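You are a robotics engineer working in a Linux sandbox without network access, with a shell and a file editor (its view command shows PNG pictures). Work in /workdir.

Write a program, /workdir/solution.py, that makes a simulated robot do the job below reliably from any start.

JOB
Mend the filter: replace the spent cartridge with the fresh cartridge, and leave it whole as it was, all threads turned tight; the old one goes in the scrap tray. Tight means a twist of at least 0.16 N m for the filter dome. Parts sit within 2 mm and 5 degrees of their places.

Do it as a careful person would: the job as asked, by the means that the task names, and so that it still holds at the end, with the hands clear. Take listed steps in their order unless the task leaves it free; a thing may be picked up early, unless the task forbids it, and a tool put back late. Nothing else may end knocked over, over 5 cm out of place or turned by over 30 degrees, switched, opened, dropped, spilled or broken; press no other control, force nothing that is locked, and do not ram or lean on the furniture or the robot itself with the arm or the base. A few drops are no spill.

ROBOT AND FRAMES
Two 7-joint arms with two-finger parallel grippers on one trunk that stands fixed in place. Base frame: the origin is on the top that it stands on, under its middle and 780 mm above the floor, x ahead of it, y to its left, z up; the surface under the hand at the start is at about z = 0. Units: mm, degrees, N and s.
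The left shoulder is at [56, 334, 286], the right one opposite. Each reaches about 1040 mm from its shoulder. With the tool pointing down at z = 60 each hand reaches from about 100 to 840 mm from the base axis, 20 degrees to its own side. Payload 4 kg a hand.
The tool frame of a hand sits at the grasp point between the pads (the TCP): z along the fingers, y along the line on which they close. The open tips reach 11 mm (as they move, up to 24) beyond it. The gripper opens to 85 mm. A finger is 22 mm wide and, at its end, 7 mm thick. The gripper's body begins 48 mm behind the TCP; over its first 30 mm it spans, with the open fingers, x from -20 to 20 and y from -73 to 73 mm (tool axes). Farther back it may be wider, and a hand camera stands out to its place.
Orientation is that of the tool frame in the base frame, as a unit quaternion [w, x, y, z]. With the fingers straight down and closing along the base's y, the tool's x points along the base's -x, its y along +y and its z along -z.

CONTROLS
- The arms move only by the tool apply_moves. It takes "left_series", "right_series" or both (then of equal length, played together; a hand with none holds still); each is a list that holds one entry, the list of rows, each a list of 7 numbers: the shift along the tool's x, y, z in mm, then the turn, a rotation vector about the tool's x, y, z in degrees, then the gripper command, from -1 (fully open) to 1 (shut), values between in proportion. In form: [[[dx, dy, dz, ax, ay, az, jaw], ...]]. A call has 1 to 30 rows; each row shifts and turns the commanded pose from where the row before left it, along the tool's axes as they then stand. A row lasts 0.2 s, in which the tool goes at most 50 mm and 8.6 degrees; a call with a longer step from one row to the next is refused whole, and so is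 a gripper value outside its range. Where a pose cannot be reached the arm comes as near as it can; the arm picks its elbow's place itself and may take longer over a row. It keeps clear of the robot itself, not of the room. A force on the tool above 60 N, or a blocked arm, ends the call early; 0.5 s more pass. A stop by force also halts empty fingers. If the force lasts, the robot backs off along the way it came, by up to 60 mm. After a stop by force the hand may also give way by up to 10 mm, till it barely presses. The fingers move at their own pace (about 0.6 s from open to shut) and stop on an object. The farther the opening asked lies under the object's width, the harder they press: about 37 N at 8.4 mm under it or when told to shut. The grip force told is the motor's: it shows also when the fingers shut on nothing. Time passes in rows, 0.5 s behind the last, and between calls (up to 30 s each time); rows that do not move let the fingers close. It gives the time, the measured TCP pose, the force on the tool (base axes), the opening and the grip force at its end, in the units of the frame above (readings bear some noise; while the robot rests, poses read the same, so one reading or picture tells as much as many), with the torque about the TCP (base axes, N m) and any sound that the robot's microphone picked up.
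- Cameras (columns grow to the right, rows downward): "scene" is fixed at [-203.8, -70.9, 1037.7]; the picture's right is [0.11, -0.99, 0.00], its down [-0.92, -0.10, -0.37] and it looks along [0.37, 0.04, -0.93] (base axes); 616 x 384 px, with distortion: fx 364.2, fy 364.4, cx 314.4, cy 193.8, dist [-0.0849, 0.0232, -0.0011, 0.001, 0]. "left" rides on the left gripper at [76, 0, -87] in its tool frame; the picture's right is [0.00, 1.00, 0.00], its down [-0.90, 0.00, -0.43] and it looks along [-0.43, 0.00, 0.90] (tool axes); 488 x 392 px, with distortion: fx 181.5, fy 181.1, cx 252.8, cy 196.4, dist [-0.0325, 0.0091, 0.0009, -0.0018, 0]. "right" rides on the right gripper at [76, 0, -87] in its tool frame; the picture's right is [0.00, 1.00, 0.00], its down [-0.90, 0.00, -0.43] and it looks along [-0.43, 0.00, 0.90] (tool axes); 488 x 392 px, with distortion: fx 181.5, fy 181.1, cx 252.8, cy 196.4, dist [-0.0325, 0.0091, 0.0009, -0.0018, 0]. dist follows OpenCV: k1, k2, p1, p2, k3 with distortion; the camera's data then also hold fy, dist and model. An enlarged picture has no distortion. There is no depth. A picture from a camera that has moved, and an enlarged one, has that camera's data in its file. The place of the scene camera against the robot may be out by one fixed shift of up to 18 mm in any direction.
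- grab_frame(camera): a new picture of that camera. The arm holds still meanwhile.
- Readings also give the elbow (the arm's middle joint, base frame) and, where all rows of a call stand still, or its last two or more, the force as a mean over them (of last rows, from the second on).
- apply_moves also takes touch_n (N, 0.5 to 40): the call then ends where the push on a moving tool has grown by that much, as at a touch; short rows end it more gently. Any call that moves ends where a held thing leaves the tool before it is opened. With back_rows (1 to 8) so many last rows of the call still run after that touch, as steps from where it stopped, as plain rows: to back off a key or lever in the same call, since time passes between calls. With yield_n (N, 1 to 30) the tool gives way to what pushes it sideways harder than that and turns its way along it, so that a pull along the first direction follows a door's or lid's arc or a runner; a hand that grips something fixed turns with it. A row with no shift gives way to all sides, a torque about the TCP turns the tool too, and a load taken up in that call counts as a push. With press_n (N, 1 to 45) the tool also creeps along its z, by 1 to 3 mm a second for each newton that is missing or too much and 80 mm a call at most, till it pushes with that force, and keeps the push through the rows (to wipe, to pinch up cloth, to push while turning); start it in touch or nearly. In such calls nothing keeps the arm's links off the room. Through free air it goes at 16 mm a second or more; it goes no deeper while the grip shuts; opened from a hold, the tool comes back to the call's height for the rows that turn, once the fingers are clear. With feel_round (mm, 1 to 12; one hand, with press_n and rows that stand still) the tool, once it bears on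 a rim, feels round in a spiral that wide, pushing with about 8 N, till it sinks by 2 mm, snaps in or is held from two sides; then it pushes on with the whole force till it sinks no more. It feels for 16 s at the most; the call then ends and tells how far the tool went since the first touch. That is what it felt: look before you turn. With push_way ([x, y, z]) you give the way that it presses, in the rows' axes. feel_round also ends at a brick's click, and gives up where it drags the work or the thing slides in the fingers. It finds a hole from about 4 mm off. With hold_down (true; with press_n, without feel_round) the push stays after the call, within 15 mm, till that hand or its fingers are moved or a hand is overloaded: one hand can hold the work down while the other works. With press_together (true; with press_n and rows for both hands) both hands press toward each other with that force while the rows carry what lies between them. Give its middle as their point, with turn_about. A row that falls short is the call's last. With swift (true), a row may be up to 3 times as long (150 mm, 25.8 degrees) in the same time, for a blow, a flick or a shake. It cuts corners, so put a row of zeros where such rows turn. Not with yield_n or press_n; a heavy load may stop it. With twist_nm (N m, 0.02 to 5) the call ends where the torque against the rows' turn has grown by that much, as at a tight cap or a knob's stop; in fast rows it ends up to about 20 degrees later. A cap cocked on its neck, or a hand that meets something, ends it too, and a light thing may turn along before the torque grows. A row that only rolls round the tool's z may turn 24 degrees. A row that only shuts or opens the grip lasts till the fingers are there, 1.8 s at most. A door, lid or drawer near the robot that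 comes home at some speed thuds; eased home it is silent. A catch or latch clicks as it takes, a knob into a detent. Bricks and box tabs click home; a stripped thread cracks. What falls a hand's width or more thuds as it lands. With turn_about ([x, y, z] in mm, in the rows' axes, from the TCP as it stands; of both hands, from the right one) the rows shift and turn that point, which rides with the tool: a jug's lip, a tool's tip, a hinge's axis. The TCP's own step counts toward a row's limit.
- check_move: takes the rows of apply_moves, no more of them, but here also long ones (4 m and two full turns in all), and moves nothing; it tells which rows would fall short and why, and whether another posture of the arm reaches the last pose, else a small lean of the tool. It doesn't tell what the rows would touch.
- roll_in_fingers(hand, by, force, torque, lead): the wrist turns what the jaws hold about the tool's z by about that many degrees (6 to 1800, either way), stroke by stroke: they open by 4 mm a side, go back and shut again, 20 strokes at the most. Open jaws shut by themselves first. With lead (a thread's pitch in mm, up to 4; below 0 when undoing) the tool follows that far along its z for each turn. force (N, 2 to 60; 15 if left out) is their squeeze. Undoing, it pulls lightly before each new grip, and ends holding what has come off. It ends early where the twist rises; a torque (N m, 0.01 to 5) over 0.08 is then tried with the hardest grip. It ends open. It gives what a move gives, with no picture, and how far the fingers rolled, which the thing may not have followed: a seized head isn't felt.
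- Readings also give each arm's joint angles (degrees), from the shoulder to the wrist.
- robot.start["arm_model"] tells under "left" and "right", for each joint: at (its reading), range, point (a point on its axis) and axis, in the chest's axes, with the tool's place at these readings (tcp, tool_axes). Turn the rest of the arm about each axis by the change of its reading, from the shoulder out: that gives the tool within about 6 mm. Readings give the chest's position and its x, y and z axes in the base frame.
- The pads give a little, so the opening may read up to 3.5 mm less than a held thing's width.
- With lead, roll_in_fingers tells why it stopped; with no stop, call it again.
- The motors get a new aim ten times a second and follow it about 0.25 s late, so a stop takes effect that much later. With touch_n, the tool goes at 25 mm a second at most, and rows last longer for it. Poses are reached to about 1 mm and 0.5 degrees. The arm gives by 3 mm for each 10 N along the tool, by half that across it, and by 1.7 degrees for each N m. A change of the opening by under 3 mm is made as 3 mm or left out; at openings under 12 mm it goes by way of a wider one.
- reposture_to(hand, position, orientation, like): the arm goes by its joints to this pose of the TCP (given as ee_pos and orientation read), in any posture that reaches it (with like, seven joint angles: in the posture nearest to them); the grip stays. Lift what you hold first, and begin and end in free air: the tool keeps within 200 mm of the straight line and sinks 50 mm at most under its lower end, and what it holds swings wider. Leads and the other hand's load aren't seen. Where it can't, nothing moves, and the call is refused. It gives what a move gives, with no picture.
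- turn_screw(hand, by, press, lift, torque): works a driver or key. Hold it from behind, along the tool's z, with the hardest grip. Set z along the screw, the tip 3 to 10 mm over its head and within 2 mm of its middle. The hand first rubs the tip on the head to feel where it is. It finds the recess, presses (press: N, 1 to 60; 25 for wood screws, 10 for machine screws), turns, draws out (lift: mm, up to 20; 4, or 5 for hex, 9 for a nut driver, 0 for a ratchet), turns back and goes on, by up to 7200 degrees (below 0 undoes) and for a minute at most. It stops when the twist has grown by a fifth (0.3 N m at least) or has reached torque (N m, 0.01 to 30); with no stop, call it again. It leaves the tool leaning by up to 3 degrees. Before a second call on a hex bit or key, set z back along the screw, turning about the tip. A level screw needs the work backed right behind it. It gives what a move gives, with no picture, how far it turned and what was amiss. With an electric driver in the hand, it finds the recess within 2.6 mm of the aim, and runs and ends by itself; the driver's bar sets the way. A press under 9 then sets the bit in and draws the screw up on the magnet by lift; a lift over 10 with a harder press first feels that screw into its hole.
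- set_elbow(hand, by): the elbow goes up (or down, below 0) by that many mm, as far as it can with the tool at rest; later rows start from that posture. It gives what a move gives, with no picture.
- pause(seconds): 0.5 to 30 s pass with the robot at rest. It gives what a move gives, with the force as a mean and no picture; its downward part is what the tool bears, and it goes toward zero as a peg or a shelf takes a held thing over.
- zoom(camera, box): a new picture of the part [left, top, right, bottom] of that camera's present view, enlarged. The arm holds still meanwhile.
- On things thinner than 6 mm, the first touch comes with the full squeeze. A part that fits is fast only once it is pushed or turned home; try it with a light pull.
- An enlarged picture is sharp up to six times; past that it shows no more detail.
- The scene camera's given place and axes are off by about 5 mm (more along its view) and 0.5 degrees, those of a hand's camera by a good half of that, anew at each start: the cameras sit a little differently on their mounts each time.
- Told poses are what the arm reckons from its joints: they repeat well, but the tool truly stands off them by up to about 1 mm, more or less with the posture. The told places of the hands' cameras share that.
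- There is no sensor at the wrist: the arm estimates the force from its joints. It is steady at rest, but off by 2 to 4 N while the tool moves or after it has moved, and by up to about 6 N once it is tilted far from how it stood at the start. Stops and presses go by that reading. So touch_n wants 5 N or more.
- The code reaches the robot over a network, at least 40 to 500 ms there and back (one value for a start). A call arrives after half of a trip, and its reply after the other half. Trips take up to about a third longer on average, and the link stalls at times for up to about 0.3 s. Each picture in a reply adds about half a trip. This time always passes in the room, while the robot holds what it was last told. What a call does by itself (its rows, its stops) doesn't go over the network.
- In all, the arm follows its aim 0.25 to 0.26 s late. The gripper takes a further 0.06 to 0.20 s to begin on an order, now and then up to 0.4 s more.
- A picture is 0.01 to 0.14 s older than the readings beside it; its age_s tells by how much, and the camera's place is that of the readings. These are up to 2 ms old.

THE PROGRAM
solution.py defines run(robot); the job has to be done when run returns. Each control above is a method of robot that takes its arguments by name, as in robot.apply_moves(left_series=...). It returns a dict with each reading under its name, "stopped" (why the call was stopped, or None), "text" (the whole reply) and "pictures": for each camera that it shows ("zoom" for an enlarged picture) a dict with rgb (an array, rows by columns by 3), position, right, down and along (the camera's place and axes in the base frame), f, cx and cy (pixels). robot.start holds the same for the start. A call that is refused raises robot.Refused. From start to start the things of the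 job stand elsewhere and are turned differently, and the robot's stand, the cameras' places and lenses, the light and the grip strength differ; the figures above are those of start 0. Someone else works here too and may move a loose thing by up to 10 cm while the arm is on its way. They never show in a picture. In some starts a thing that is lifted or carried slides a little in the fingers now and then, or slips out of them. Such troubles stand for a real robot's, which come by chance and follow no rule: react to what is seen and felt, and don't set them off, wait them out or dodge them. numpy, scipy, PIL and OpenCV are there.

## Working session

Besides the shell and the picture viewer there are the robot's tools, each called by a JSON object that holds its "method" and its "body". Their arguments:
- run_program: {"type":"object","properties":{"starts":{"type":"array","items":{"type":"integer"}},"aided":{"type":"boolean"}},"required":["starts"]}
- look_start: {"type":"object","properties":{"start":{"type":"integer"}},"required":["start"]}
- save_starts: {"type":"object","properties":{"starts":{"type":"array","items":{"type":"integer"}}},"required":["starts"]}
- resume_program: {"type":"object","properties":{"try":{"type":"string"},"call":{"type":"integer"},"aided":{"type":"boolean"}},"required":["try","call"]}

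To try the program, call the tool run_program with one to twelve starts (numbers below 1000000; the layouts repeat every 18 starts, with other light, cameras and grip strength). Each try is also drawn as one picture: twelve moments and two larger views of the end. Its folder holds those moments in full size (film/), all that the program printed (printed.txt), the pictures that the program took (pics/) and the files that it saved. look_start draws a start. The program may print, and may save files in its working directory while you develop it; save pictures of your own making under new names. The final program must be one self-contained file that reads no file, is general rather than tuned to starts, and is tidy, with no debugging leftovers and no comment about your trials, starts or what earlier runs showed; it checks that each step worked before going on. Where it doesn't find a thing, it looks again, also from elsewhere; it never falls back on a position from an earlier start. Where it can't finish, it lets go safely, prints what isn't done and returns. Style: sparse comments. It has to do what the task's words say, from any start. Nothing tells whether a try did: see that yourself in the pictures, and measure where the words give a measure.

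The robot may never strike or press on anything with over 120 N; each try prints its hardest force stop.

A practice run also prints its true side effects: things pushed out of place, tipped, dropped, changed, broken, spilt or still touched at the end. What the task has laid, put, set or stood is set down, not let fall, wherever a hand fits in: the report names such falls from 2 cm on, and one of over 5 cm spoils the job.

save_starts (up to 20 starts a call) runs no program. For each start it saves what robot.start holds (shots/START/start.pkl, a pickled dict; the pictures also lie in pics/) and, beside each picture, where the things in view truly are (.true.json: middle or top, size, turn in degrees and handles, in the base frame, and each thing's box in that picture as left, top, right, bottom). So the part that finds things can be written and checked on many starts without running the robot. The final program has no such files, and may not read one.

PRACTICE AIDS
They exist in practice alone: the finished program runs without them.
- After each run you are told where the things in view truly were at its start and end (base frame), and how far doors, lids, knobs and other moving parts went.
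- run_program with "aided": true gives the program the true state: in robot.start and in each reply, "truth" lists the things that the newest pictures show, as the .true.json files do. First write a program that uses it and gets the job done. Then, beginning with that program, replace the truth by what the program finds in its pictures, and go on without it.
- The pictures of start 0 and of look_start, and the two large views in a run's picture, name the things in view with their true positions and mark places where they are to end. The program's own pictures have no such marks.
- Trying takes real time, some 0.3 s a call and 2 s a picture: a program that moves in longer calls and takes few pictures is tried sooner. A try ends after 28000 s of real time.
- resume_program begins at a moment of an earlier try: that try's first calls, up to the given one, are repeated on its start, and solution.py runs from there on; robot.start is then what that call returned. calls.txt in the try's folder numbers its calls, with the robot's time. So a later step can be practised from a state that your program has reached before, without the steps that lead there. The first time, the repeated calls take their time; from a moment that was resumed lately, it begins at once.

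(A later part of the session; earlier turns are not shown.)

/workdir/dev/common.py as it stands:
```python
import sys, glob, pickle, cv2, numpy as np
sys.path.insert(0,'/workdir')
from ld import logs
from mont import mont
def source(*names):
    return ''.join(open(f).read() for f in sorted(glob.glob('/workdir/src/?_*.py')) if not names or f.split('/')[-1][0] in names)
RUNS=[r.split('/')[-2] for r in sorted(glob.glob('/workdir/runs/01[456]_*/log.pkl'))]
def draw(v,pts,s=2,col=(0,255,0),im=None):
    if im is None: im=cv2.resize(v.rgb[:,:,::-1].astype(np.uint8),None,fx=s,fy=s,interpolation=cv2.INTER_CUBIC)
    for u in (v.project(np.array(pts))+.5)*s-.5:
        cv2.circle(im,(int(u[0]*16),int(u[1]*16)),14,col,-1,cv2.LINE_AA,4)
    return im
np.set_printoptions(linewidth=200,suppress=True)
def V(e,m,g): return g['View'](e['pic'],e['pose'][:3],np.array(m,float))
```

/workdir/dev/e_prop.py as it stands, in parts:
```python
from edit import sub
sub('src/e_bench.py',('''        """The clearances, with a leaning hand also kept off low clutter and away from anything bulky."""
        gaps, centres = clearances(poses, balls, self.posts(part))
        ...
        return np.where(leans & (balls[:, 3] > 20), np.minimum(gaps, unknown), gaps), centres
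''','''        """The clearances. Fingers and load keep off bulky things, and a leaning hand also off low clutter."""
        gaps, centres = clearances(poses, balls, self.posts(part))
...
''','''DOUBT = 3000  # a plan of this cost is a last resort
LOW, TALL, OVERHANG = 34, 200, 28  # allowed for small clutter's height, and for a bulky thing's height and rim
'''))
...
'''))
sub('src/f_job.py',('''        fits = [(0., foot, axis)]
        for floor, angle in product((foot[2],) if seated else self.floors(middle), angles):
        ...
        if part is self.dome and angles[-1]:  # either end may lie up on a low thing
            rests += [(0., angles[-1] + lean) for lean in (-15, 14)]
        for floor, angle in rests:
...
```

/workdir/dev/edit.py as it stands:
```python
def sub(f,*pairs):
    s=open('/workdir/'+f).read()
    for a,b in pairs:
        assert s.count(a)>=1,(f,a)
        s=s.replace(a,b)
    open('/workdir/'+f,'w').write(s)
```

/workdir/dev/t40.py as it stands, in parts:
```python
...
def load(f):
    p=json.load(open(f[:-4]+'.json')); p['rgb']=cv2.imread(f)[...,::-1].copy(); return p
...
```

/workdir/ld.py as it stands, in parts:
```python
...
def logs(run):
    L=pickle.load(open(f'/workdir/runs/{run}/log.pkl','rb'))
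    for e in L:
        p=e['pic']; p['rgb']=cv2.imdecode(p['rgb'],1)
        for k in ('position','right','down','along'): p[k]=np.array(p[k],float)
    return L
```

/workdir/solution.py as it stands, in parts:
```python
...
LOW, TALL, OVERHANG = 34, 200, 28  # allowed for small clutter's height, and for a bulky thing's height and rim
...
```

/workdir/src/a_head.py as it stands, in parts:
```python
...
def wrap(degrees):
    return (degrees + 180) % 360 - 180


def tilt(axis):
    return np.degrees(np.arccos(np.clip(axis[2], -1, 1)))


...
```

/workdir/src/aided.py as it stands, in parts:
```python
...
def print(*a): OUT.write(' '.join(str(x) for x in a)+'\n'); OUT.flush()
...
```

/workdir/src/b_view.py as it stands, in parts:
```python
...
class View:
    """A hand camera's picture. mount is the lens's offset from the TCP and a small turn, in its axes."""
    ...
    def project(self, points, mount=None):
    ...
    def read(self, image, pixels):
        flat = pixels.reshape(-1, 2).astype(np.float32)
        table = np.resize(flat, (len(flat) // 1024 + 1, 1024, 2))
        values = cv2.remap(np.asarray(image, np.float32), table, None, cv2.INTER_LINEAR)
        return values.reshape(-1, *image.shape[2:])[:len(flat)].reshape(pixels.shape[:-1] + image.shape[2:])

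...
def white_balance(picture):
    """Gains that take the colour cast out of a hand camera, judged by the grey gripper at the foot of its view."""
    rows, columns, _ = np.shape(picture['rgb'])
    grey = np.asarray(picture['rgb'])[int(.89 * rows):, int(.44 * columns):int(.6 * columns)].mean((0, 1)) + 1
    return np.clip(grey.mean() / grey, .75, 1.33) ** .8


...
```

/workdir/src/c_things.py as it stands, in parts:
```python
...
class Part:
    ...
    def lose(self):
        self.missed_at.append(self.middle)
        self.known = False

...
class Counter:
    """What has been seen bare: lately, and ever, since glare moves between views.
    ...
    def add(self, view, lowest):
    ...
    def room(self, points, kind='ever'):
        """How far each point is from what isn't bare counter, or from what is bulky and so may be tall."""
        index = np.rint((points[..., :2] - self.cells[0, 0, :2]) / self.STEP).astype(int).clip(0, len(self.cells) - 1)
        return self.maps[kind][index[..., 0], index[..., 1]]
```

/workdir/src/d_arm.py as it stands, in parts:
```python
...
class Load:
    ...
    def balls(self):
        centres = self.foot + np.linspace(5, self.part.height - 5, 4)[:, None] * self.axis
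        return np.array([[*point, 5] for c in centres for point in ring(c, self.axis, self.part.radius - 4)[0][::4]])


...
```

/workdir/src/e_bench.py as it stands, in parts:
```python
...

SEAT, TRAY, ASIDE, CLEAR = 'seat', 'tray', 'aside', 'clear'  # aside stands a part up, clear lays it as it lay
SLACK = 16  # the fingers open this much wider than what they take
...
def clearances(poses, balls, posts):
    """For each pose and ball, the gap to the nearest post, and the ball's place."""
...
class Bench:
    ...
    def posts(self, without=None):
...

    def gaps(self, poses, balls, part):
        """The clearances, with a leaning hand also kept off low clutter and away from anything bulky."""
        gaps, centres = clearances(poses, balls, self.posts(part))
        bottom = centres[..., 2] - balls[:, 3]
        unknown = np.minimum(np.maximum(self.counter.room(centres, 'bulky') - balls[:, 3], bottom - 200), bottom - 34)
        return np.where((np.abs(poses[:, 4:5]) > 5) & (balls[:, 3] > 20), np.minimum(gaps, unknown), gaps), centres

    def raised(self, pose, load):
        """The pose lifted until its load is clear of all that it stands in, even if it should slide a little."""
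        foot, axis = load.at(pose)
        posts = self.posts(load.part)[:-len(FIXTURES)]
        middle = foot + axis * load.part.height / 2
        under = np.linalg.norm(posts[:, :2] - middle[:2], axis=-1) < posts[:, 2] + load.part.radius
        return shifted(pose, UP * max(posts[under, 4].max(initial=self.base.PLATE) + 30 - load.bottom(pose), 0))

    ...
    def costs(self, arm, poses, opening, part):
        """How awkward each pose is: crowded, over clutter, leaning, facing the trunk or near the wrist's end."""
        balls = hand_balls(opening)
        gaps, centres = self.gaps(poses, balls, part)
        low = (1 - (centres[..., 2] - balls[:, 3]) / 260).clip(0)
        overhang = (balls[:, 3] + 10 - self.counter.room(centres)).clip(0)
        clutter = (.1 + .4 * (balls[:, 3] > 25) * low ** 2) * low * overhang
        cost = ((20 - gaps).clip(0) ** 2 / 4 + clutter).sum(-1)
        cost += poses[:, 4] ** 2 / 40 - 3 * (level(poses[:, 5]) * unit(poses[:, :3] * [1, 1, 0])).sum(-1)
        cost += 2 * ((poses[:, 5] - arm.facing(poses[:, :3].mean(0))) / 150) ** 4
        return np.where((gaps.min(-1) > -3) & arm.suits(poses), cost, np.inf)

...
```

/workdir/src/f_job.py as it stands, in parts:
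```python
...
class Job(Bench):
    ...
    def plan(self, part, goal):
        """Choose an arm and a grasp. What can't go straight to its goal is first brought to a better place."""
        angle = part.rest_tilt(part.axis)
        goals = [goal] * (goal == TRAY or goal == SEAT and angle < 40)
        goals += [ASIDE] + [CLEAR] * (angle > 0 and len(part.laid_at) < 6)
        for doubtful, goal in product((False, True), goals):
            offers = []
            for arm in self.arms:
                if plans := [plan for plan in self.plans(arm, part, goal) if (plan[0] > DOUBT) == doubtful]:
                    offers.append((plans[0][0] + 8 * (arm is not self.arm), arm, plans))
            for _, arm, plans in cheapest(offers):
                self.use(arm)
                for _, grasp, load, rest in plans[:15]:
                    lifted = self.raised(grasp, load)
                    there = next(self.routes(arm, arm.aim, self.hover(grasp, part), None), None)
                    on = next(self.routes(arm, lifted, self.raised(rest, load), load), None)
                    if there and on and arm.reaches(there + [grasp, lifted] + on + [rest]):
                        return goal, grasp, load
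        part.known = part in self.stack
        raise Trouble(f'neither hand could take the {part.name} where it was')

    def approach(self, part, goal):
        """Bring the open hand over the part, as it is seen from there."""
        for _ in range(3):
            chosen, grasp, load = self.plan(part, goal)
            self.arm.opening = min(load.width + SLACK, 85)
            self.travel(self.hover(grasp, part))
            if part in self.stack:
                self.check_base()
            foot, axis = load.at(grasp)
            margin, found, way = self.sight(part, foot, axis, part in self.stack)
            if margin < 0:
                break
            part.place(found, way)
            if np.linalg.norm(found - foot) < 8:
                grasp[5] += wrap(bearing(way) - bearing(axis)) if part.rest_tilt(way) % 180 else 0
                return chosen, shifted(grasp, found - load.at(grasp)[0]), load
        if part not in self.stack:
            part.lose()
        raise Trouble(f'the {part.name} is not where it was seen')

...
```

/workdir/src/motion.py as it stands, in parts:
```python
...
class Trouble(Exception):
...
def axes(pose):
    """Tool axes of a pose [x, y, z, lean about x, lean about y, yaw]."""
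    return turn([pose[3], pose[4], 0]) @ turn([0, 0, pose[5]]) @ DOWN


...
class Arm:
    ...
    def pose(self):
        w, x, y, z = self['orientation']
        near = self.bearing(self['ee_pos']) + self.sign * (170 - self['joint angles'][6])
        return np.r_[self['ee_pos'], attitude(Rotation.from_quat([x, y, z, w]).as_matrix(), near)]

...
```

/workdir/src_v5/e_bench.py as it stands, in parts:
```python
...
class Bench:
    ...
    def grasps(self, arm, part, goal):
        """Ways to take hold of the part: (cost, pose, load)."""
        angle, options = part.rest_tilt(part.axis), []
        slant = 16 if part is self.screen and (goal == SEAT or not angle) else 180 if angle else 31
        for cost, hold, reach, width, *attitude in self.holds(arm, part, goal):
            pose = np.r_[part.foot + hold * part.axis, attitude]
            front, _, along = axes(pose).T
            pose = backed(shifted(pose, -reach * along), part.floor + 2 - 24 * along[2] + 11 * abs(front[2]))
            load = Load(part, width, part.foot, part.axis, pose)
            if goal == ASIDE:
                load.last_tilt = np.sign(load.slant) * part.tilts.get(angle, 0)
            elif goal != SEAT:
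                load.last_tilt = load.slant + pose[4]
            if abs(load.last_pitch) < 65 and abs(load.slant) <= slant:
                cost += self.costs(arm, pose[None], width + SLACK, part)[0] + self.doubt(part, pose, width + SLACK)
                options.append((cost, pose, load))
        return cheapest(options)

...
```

View /workdir/m1.png

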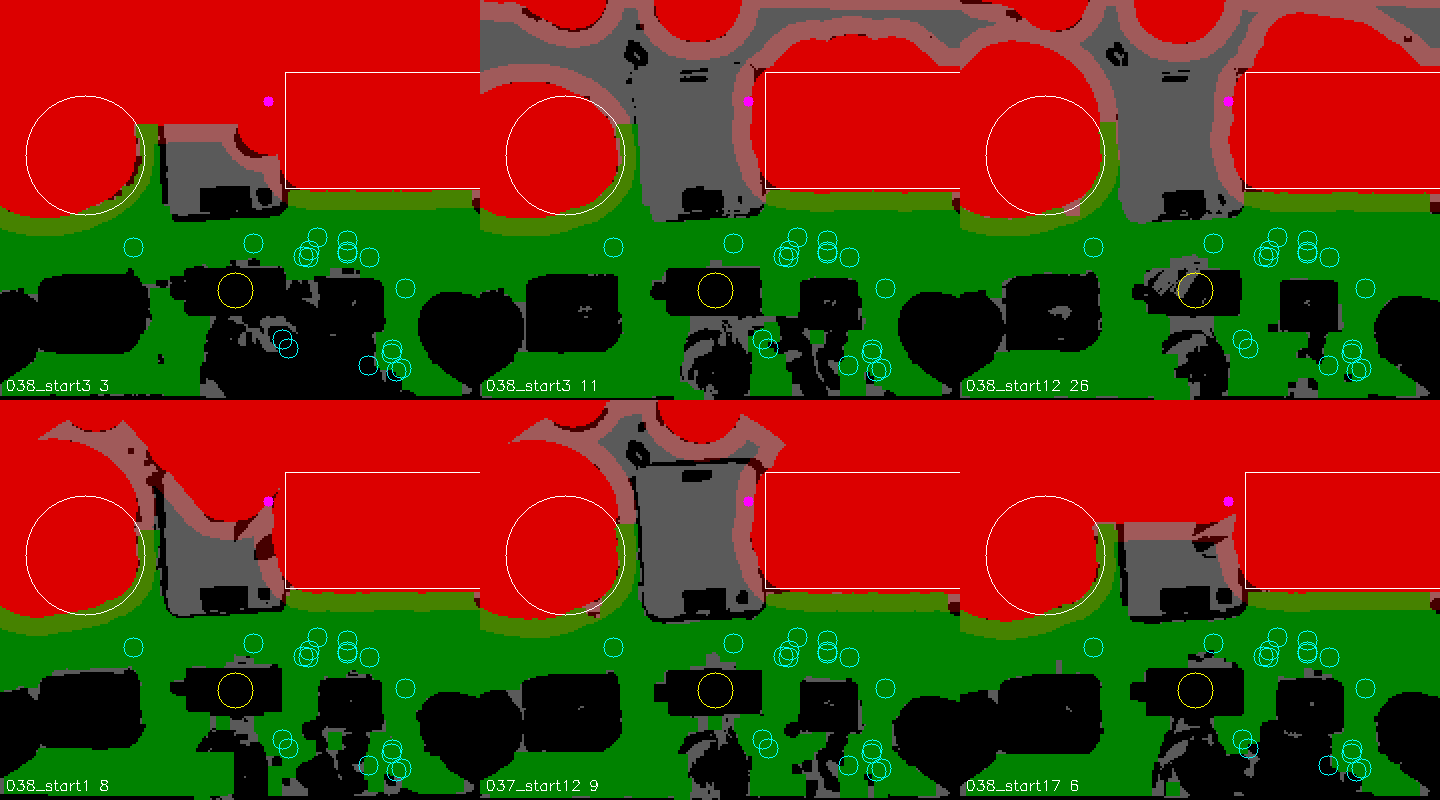

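```bash
cd /workdir && python - <<'E'
import sys; sys.path.insert(0,'dev')
from edit import sub
s=open('src/e_bench.py').read()
a=s.index('        """The clearances. Fingers and load'); b=s.index('    def raised(')
s=s[:a]+'''        """The clearances, with all kept off bulky things, and a leaning hand also off low clutter."""
        gaps, centres = clearances(poses, balls, self.posts(part))
        bottom = centres[..., 2] - balls[:, 3]
        bulky = np.maximum(self.counter.room(centres, 'bulky') - balls[:, 3].clip(OVERHANG), bottom - TALL)
        leans = (np.hypot(poses[:, 3:4], poses[:, 4:5]) > 5) & (balls[:, 3] > 20)
        unknown = np.where(leans, np.minimum(bulky, bottom - LOW), np.where(bulky < 0, bulky, np.inf))
        return np.minimum(gaps, unknown), centres

'''+s[b:]
s=s.replace('LOW, TALL, OVERHANG = 34, 200, 28','LOW, TALL, OVERHANG = 34, 240, 28')
open('src/e_bench.py','w').write(s)
E
cd dev; cat > t56.py <<'E'
import os; os.environ['OMP_NUM_THREADS']='1'; os.environ['OPENBLAS_NUM_THREADS']='1'
from t14 import *
import multiprocessing as mp
cv2.setNumThreads(1)
P=np.array([(117,-5),(197,-5),(187,-95),(177,95),(197,-35),(187,35),(197,-129),(192,-173),(181,148),(87,200)],float)
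def one(run):
    c=Counter(); out=[]; bal={}
    try: L=logs(run)
    except Exception: return run,None
    for e in L:
        if e['tag'].endswith('overview') and 'mount' in e and len(out)<6:
            if e['side'] not in bal: bal[e['side']]=white_balance(e['pic']) if not e['load'] else 1.
            v=View(e['pic'],e['pose'][:3],np.array(e['mount'],float),bal[e['side']]); c.add(v,v.project(v.tcp+25*axes(e['pose'])[:,2])[1]-5); out.append(c.room(P,'bulky'))
    return run,np.array(out) if out else None
runs=[r.split('/')[-2] for r in sorted(glob.glob('/workdir/runs/0[23]*/log.pkl'))]
with mp.Pool(2) as p: res=[r for r in p.map(one,runs,1) if r[1] is not None]
a=np.array([r[1].min(0) for r in res]); print(len(res)); print(P.tolist()); print(np.percentile(a,[0,3,10,50],axis=0).round())
for k in np.argsort((a-np.median(a,0)).min(1))[:5]: print(res[k][0],res[k][1].round().astype(int).tolist()[:4])
E
timeout 570 python t56.py
```

```text
75
[[117.0, -5.0], [197.0, -5.0], [187.0, -95.0], [177.0, 95.0], [197.0, -35.0], [187.0, 35.0], [197.0, -129.0], [192.0, -173.0], [181.0, 148.0], [87.0, 200.0]]
[[170. 108.  76. 101.  90. 140.  62.  62.  68. 136.]
 [170. 108.  76. 102.  90. 140.  62.  65.  70. 136.]
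 [172. 110.  79. 102.  92. 141.  65.  66.  70. 141.]
 [176. 114.  82. 104.  96. 143.  68.  68.  72. 145.]]
032_start45 [[170, 108, 76, 104, 90, 144, 62, 63, 71, 136], [177, 115, 83, 104, 97, 144, 68, 71, 71, 142], [175, 112, 82, 102, 94, 142, 68, 71, 68, 142], [175, 112, 82, 104, 94, 145, 68, 71, 71, 142]]
031_start45 [[172, 110, 76, 104, 91, 145, 62, 62, 71, 136], [177, 115, 85, 105, 97, 145, 71, 71, 73, 143]]
029_start45 [[170, 108, 76, 103, 90, 142, 62, 65, 71, 136], [175, 112, 82, 103, 94, 142, 68, 68, 71, 142], [172, 110, 79, 101, 92, 140, 66, 68, 70, 142], [172, 110, 79, 101, 92, 140, 66, 68, 70, 142]]
030_start45 [[170, 108, 76, 103, 90, 142, 62, 65, 71, 137], [179, 117, 85, 103, 98, 142, 71, 70, 71, 143], [176, 114, 82, 103, 96, 142, 68, 69, 71, 143], [176, 114, 82, 103, 96, 142, 68, 71, 71, 143]]
029_start51 [[170, 108, 78, 108, 90, 146, 65, 66, 74, 141], [175, 112, 82, 108, 94, 146, 68, 68, 74, 144], [173, 111, 80, 104, 92, 143, 65, 68, 71, 144], [176, 114, 80, 104, 96, 143, 65, 68, 71, 144]]
```

```bash
cd /workdir/dev; (python t14.py > /tmp/new14.txt &  python t14.py 037_start9 > /tmp/n_037_start9.txt; wait); diff <(sed 's/ [0-9.]*s$//' /tmp/old14.txt) <(sed 's/ [0-9.]*s$//' /tmp/new14.txt);  diff <(sed 's/ [0-9.]*s$//' /tmp/o_037_start9.txt) <(sed 's/ [0-9.]*s$//' /tmp/n_037_start9.txt)
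sed 's/^FR=.*/FR=[(215,-150),(230,-200),(240,-120),(248,-250),(215,200),(225,140),(200,260),(210,-300),(170,-320),(230,115)]/' t14.py > t57.py; python t57.py 037_start9 | cut -c1-150
```

```text
1,7c1,7
< 0 (44, -76) do[187 -95] br[187  35] | [('l', 75), ('r', 96)] 0/-72>0/0 z124d [290, 290, 117]
< 1 (192, -173) do[177  95] br[197 -35] | [('l', 35), ('r', 49)] 0/-55>0/0 z124 [290, 290, 117]
< 2 (0, -254) do[187 -95] br[187  35] | [('l', 90), ('r', 119)] 15/-225>15/30 z124d [290, 290, 290, 117]
< 3 (30, -85) do[187 -95] br[187  35] | [('l', 61), ('r', 84)] 0/-84>0/0 z124d [290, 290, 117]
< 4 (167, -206) do[177  95] br[197 -35] | [('l', 39), ('r', 51)] 0/-28>0/0 z124 [290, 290, 117]
< 5 (176, -174) do[177  95] br[197 -35] | [('l', 40), ('r', 50)] 0/-17>0/0 z124 [290, 290, 117]
< 6 (181, 148) do[187 -95] br[187  35] | [('r', 30), ('l', 56)] 0/-15>0/9 z124 [290, 290, 117]
---
> 0 (44, -76) do[177  95] br[197 -35] | [('l', 75), ('r', 96)] 0/-72>0/0 z124d [290, 290, 117]
> 1 (192, -173) do[177  95] br[197 -35] | [('l', 35), ('r', 61)] 0/-55>0/0 z124d [290, 290, 117]
> 2 (0, -254) do[177  95] br[197 -35] | [('l', 89), ('r', 128)] 15/-225>15/-40 z124d [290, 290, 290, 117]
> 3 (30, -85) do[177  95] br[197 -35] | [('l', 61), ('r', 84)] 0/-84>0/0 z124d [290, 290, 117]
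> 4 (167, -206) do[177  95] br[197 -35] | [('l', 39), ('r', 52)] 0/-28>0/0 z124 [290, 290, 117]
> 5 (176, -174) do[177  95] br[197 -35] | [('l', 41), ('r', 55)] 0/-47>0/0 z124 [290, 290, 117]
> 6 (181, 148) do[ 177 -105] br[187  25] | [('r', 30), ('l', 57)] 0/-15>0/9 z124 [290, 290, 117]
9,14c9,14
< 8 (120, -260) do[187 -95] br[187  35] | [('l', 64), ('r', 87)] 15/36>15/30 z124 [290, 290, 117]
< 9 (28, -241) do[187 -95] br[187  35] | [('l', 91), ('r', 120)] 15/-243>15/30 z104dd [290, 290, 117]
< 10 (5, -205) do[187 -95] br[187  35] | [('l', 83), ('r', 112)] 15/-175>15/30 z104d [290, 290, 290, 117]
< 11 (23, -240) do[187 -95] br[187  35] | [('l', 88), ('r', 120)] 15/-233>15/30 z104dd [290, 290, 117]
< 12 (177, -117) do[177  95] br[197 -15] | [('r', 27), ('l', 34)] 0/-19>0/9 z124 [290, 290, 117]
< 13 (172, -173) do[177  95] br[197 -35] | [('l', 41), ('r', 49)] 0/-7>0/0 z124 [290, 290, 117]
---
> 8 (120, -260) do[177  95] br[197 -35] | [('l', 64), ('r', 102)] 15/36>15/-40 z124 [290, 290, 117]
> 9 (28, -241) do[177  95] br[197 -35] | [('l', 90), ('r', 129)] 15/-243>15/-40 z124 [290, 290, 117]
> 10 (5, -205) do[177  95] br[197 -35] | [('l', 82), ('r', 112)] 15/-175>15/-40 z104d [290, 290, 290, 117]
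> 11 (23, -240) do[177  95] br[197 -35] | [('l', 87), ('r', 129)] 15/-233>15/-40 z124d [290, 290, 117]
> 12 (177, -117) do[177  95] br[197 -15] | [('r', 27), ('l', 34)] 0/-49>0/9 z124 [290, 290, 117]
> 13 (172, -173) do[177  95] br[197 -35] | [('l', 43), ('r', 54)] 0/-37>0/0 z124 [290, 290, 117]
16,17c16,17
< 15 (-4, -247) do[187 -95] br[187  35] | [('l', 85), ('r', 118)] 15/-196>15/30 z104d [290, 290, 290, 117]
< 16 (167, -115) do[177  95] br[197 -15] | [('r', 30), ('l', 37)] 0/-27>0/9 z124 [290, 290, 117]
---
> 15 (-4, -247) do[177  95] br[197 -35] | [('l', 84), ('r', 127)] 15/-196>15/-40 z104d [290, 290, 290, 117]
> 16 (167, -115) do[177  95] br[197 -15] | [('r', 30), ('l', 38)] 0/-37>0/9 z124 [290, 290, 117]
1,7c1,7
< 0 (44, -76) do[187 -95] br[187  35] | [('l', 75), ('r', 96)] 0/-72>0/0 z124d [290, 290, 117]
< 1 (192, -173) do[177  95] br[187 -35] | [('l', 35), ('r', 49)] 0/-55>0/0 z124 [290, 290, 117]
< 2 (0, -254) do[187 -95] br[187  35] | [('l', 90), ('r', 118)] 15/-225>15/30 z124d [290, 290, 290, 117]
< 3 (30, -85) do[187 -95] br[187  35] | [('l', 60), ('r', 84)] 0/-74>0/0 z124d [290, 290, 117]
< 4 (167, -206) do[177  95] br[187 -35] | [('l', 39), ('r', 50)] 0/-28>0/0 z124 [290, 290, 117]
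< 5 (176, -174) do[177  95] br[187 -35] | [('l', 39), ('r', 49)] 0/-27>0/0 z124 [290, 290, 117]
< 6 (181, 148) do[187 -95] br[187  35] | [('r', 30), ('l', 60)] 0/-15>0/-1 z124 [290, 290, 117]
---
> 0 (44, -76) do[177  95] br[187 -35] | [('l', 75), ('r', 96)] 0/-72>0/0 z124d [290, 290, 117]
> 1 (192, -173) do[177  95] br[187 -35] | [('l', 35), ('r', 61)] 0/-55>0/0 z124 [290, 290, 117]
> 2 (0, -254) do[177  95] br[187 -35] | [('l', 88), ('r', 127)] 15/-225>15/-40 z124d [290, 290, 290, 117]
> 3 (30, -85) do[177  95] br[187 -35] | [('l', 60), ('r', 84)] 0/-74>0/0 z124d [290, 290, 117]
> 4 (167, -206) do[177  95] br[187 -35] | [('l', 39), ('r', 51)] 0/-28>0/0 z124 [290, 290, 117]
> 5 (176, -174) do[177  95] br[187 -35] | [('l', 41), ('r', 55)] 0/-47>0/0 z124 [290, 290, 117]
> 6 (181, 148) do[ 177 -105] br[187  25] | [('r', 30), ('l', 61)] 0/-15>0/-1 z124 [290, 290, 117]
9,14c9,14
< 8 (120, -260) do[187 -95] br[187  35] | [('l', 64), ('r', 86)] 15/36>15/30 z124 [290, 290, 117]
< 9 (28, -241) do[187 -95] br[187  35] | [('l', 91), ('r', 119)] 15/-243>15/30 z104dd [290, 290, 117]
< 10 (5, -205) do[187 -95] br[187  35] | [('l', 83), ('r', 112)] -15/-135>-15/-140 z124d [290, 290, 117]
< 11 (23, -240) do[187 -95] br[187  35] | [('l', 88), ('r', 119)] 15/-233>15/30 z104dd [290, 290, 117]
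< 12 (177, -117) do[177  95] br[197 -15] | [('r', 26), ('l', 34)] 0/-39>0/-1 z124 [290, 290, 117]
< 13 (172, -173) do[177  95] br[187 -35] | [('l', 40), ('r', 48)] 0/-7>0/0 z124 [290, 290, 117]
---
> 8 (120, -260) do[177  95] br[187 -35] | [('l', 62), ('r', 101)] 15/36>15/-40 z124 [290, 290, 117]
> 9 (28, -241) do[177  95] br[187 -35] | [('l', 90), ('r', 128)] 15/-243>15/-40 z124 [290, 290, 117]
> 10 (5, -205) do[177  95] br[187 -35] | [('l', 82), ('r', 112)] 15/-175>15/-40 z104d [290, 290, 290, 117]
> 11 (23, -240) do[177  95] br[187 -35] | [('l', 86), ('r', 128)] 15/-233>15/-40 z124d [290, 290, 117]
> 12 (177, -117) do[177  95] br[197 -15] | [('r', 26), ('l', 34)] 0/-49>0/-1 z124 [290, 290, 117]
> 13 (172, -173) do[177  95] br[187 -35] | [('l', 42), ('r', 50)] 0/-37>0/0 z124 [290, 290, 117]
16,17c16,17
< 15 (-4, -247) do[187 -95] br[187  35] | [('l', 85), ('r', 118)] 15/-196>15/30 z104d [290, 290, 290, 117]
< 16 (167, -115) do[177  95] br[197 -15] | [('r', 29), ('l', 37)] 0/-27>0/-1 z124 [290, 290, 117]
---
> 15 (-4, -247) do[177  95] br[187 -35] | [('l', 83), ('r', 127)] 15/-196>15/-40 z104d [290, 290, 290, 117]
> 16 (167, -115) do[177  95] br[197 -15] | [('r', 29), ('l', 37)] 0/-37>0/-1 z124 [290, 290, 117]
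0 (215, -150) do[177  95] br[187 -35] | [('r', 30), ('l', 40)] 0/149>0/-1 z124 [290, 290, 117] 4.4s
1 (230, -200) do[177  95] br[187 -35] | [('l', 56)] 15/-172>15/-40 z124 [290, 290, 117] 4.6s
2 (240, -120) do[177  95] br[187 -35] | [('l', 323)] 15/-188>15/-40 z124 [290, 290, 117] 4.6s
3 (248, -250) do[177  95] br[187 -35] NONE 4.0s
4 (215, 200) do[ 177 -105] br[187  25] NONE 4.0s
5 (225, 140) do[ 177 -105] br[187  25] | [('r', 53), ('l', 61)] 15/200>15/29 z124 [290, 290, 117] 4.7s
6 (200, 260) do[177  95] br[187 -35] NONE 4.2s
7 (210, -300) do[177  95] br[187 -35] | [('l', 37)] 0/-206>0/0 z124d [290, 290, 290, 117] 4.6s
8 (170, -320) do[177  95] br[187 -35] | [('l', 60)] 15/60>15/-40 z104d [290, 290, 117] 4.4s
9 (230, 115) do[ 177 -105] br[187  15] | [('r', 46), ('l', 54)] 0/199>0/-1 z124 [290, 290, 117] 4.6s
```

```bash
cd /workdir && python - <<'E'
import sys; sys.path.insert(0,'dev')
from edit import sub
sub('src/e_bench.py',('''    def gaps(self, poses, balls, part):
        """The clearances, with all kept off bulky things, and a leaning hand also off low clutter."""''','''    def gaps(self, poses, balls, part, wary=True):
        """The clearances. A wary or leaning hand keeps off bulky things, and a leaning one also off low clutter."""'''),
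("np.where(bulky < 0, bulky, np.inf))","np.where(wary & (bulky < 0), bulky, np.inf))"),
("""        gaps, centres = self.gaps(poses, balls, part)
        low =""","""        gaps, centres = self.gaps(poses, balls, part, wary=tilt(part.axis) > 45)
        low ="""),('LOW, TALL, OVERHANG = 34, 240, 28','LOW, TALL, OVERHANG = 34, 240, 20'))
E
cd dev; (python t14.py > /tmp/new14.txt &  python t14.py 037_start9 > /tmp/n_037_start9.txt; wait); diff <(sed 's/ [0-9.]*s$//' /tmp/old14.txt) <(sed 's/ [0-9.]*s$//' /tmp/new14.txt);  diff <(sed 's/ [0-9.]*s$//' /tmp/o_037_start9.txt) <(sed 's/ [0-9.]*s$//' /tmp/n_037_start9.txt); python t57.py 037_start9 | cut -c1-150
```

```text
2c2
< 1 (192, -173) do[177  95] br[197 -35] | [('l', 35), ('r', 49)] 0/-55>0/0 z124 [290, 290, 117]
---
> 1 (192, -173) do[177  95] br[197 -35] | [('l', 35), ('r', 49)] 0/-55>0/0 z124d [290, 290, 117]
5c5
< 4 (167, -206) do[177  95] br[197 -35] | [('l', 39), ('r', 51)] 0/-28>0/0 z124 [290, 290, 117]
---
> 4 (167, -206) do[177  95] br[197 -35] | [('l', 39), ('r', 52)] 0/-28>0/0 z124 [290, 290, 117]
9c9
< 8 (120, -260) do[187 -95] br[187  35] | [('l', 64), ('r', 87)] 15/36>15/30 z124 [290, 290, 117]
---
> 8 (120, -260) do[187 -95] br[187  35] | [('l', 64), ('r', 105)] 15/36>15/30 z124 [290, 290, 117]
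14c14
< 13 (172, -173) do[177  95] br[197 -35] | [('l', 41), ('r', 49)] 0/-7>0/0 z124 [290, 290, 117]
---
> 13 (172, -173) do[177  95] br[197 -35] | [('l', 41), ('r', 50)] 0/-7>0/0 z124 [290, 290, 117]
5c5
< 4 (167, -206) do[177  95] br[187 -35] | [('l', 39), ('r', 50)] 0/-28>0/0 z124 [290, 290, 117]
---
> 4 (167, -206) do[177  95] br[187 -35] | [('l', 39), ('r', 51)] 0/-28>0/0 z124 [290, 290, 117]
9c9
< 8 (120, -260) do[187 -95] br[187  35] | [('l', 64), ('r', 86)] 15/36>15/30 z124 [290, 290, 117]
---
> 8 (120, -260) do[187 -95] br[187  35] | [('l', 64), ('r', 96)] 15/36>15/30 z124 [290, 290, 117]
14c14
< 13 (172, -173) do[177  95] br[187 -35] | [('l', 40), ('r', 48)] 0/-7>0/0 z124 [290, 290, 117]
---
> 13 (172, -173) do[177  95] br[187 -35] | [('l', 40), ('r', 49)] 0/-7>0/0 z124 [290, 290, 117]
0 (215, -150) do[177  95] br[187 -35] | [('r', 27), ('l', 34)] 0/-81>0/-1 z124 [290, 290, 117] 5.7s
1 (230, -200) do[177  95] br[187 -35] | [('l', 39), ('r', 211)] 0/-92>0/0 z124 [290, 290, 117] 4.7s
2 (240, -120) do[177  95] br[187 -35] | [('r', 41), ('l', 46)] 0/-101>0/-1 z124 [290, 290, 117] 4.3s
3 (248, -250) do[187 -95] br[187  35] | [('l', 46)] 0/-172>0/0 z204 [290, 290, 117] 4.5s
4 (215, 200) do[187 -95] br[187  35] | [('r', 38), ('l', 108)] 0/123>0/-1 z124 [290, 290, 117] 4.4s
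5 (225, 140) do[187 -95] br[187  35] | [('r', 38), ('l', 47)] 0/70>0/-1 z124 [290, 290, 117] 4.4s
6 (200, 260) do[187 -95] br[187  35] | [('r', 38)] 0/6>0/-1 z124 [290, 290, 117] 5.1s
7 (210, -300) do[187 -95] br[187  35] | [('l', 32)] 0/-106>0/0 z204 [290, 290, 117] 6.1s
8 (170, -320) do[187 -95] br[187  35] | [('l', 62)] 15/60>15/30 z144dd [290, 290, 117] 7.5s
9 (230, 115) do[187 -95] br[187  15] | [('r', 37), ('l', 49)] 0/119>0/-1 z124 [290, 290, 117] 6.1s
```

```bash
cd /workdir/dev && timeout 560 python t47.py dome 92; N=40 timeout 500 python t47.py fresh 90
```

```text
dome 92 47 of 51 doubtful 0
(158, -349, 141)  NONE
(232, -134, 257)  NONE
(223, 170, 275)  NONE
(219, -206, 104)  NONE
fresh 90 34 of 40 doubtful 0
(35, -56, 205)  NONE
(243, -112, 115)  NONE
(224, 168, 355)  NONE
(99, -264, 292)  NONE
(237, -145, 44)  NONE
(252, -137, 86)  NONE
```

```bash
cd /workdir && python - <<'E'
import sys; sys.path.insert(0,'dev')
from edit import sub
sub('src/e_bench.py',("load.last_tilt = load.slant + pose[4]","load.last_tilt = wrap(load.slant + pose[4]) * angle / max(tilt(part.axis), 1)"),
("clear lays it as it lay","clear lays it down anew"))
sub('src/f_job.py',("for lean in (-15, 14)]","for lean in (-15, 14, 26)]"),
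("""        part.known = part in self.stack
        raise Trouble(f'neither""","""        if part not in self.stack:
            part.lose()
        raise Trouble(f'neither"""))
E
cat > dev/scen.py <<'E'

SCEN={3:[('dome',2,.5,-15)],12:[('dome',2,.8,15)],8:[('dome',1,.3,0)],10:[('dome',2,.75,0)],13:[('dome',1,.45,0)],15:[('fresh',1,.6,0)],4:[('spent',1,.3,0)],7:[('brass',1,.5,0)]}
E
./mk.sh dev/hooks.py dev/scen.py dev/drop.py; cd dev; N=30 python t47.py screen 127
```

```text
screen 127 26 of 30 doubtful 1
(257, 151, 138)  NONE
(35, -58, 205)  NONE
(252, -108, 115)  NONE
(243, -165, 207)  NONE
```

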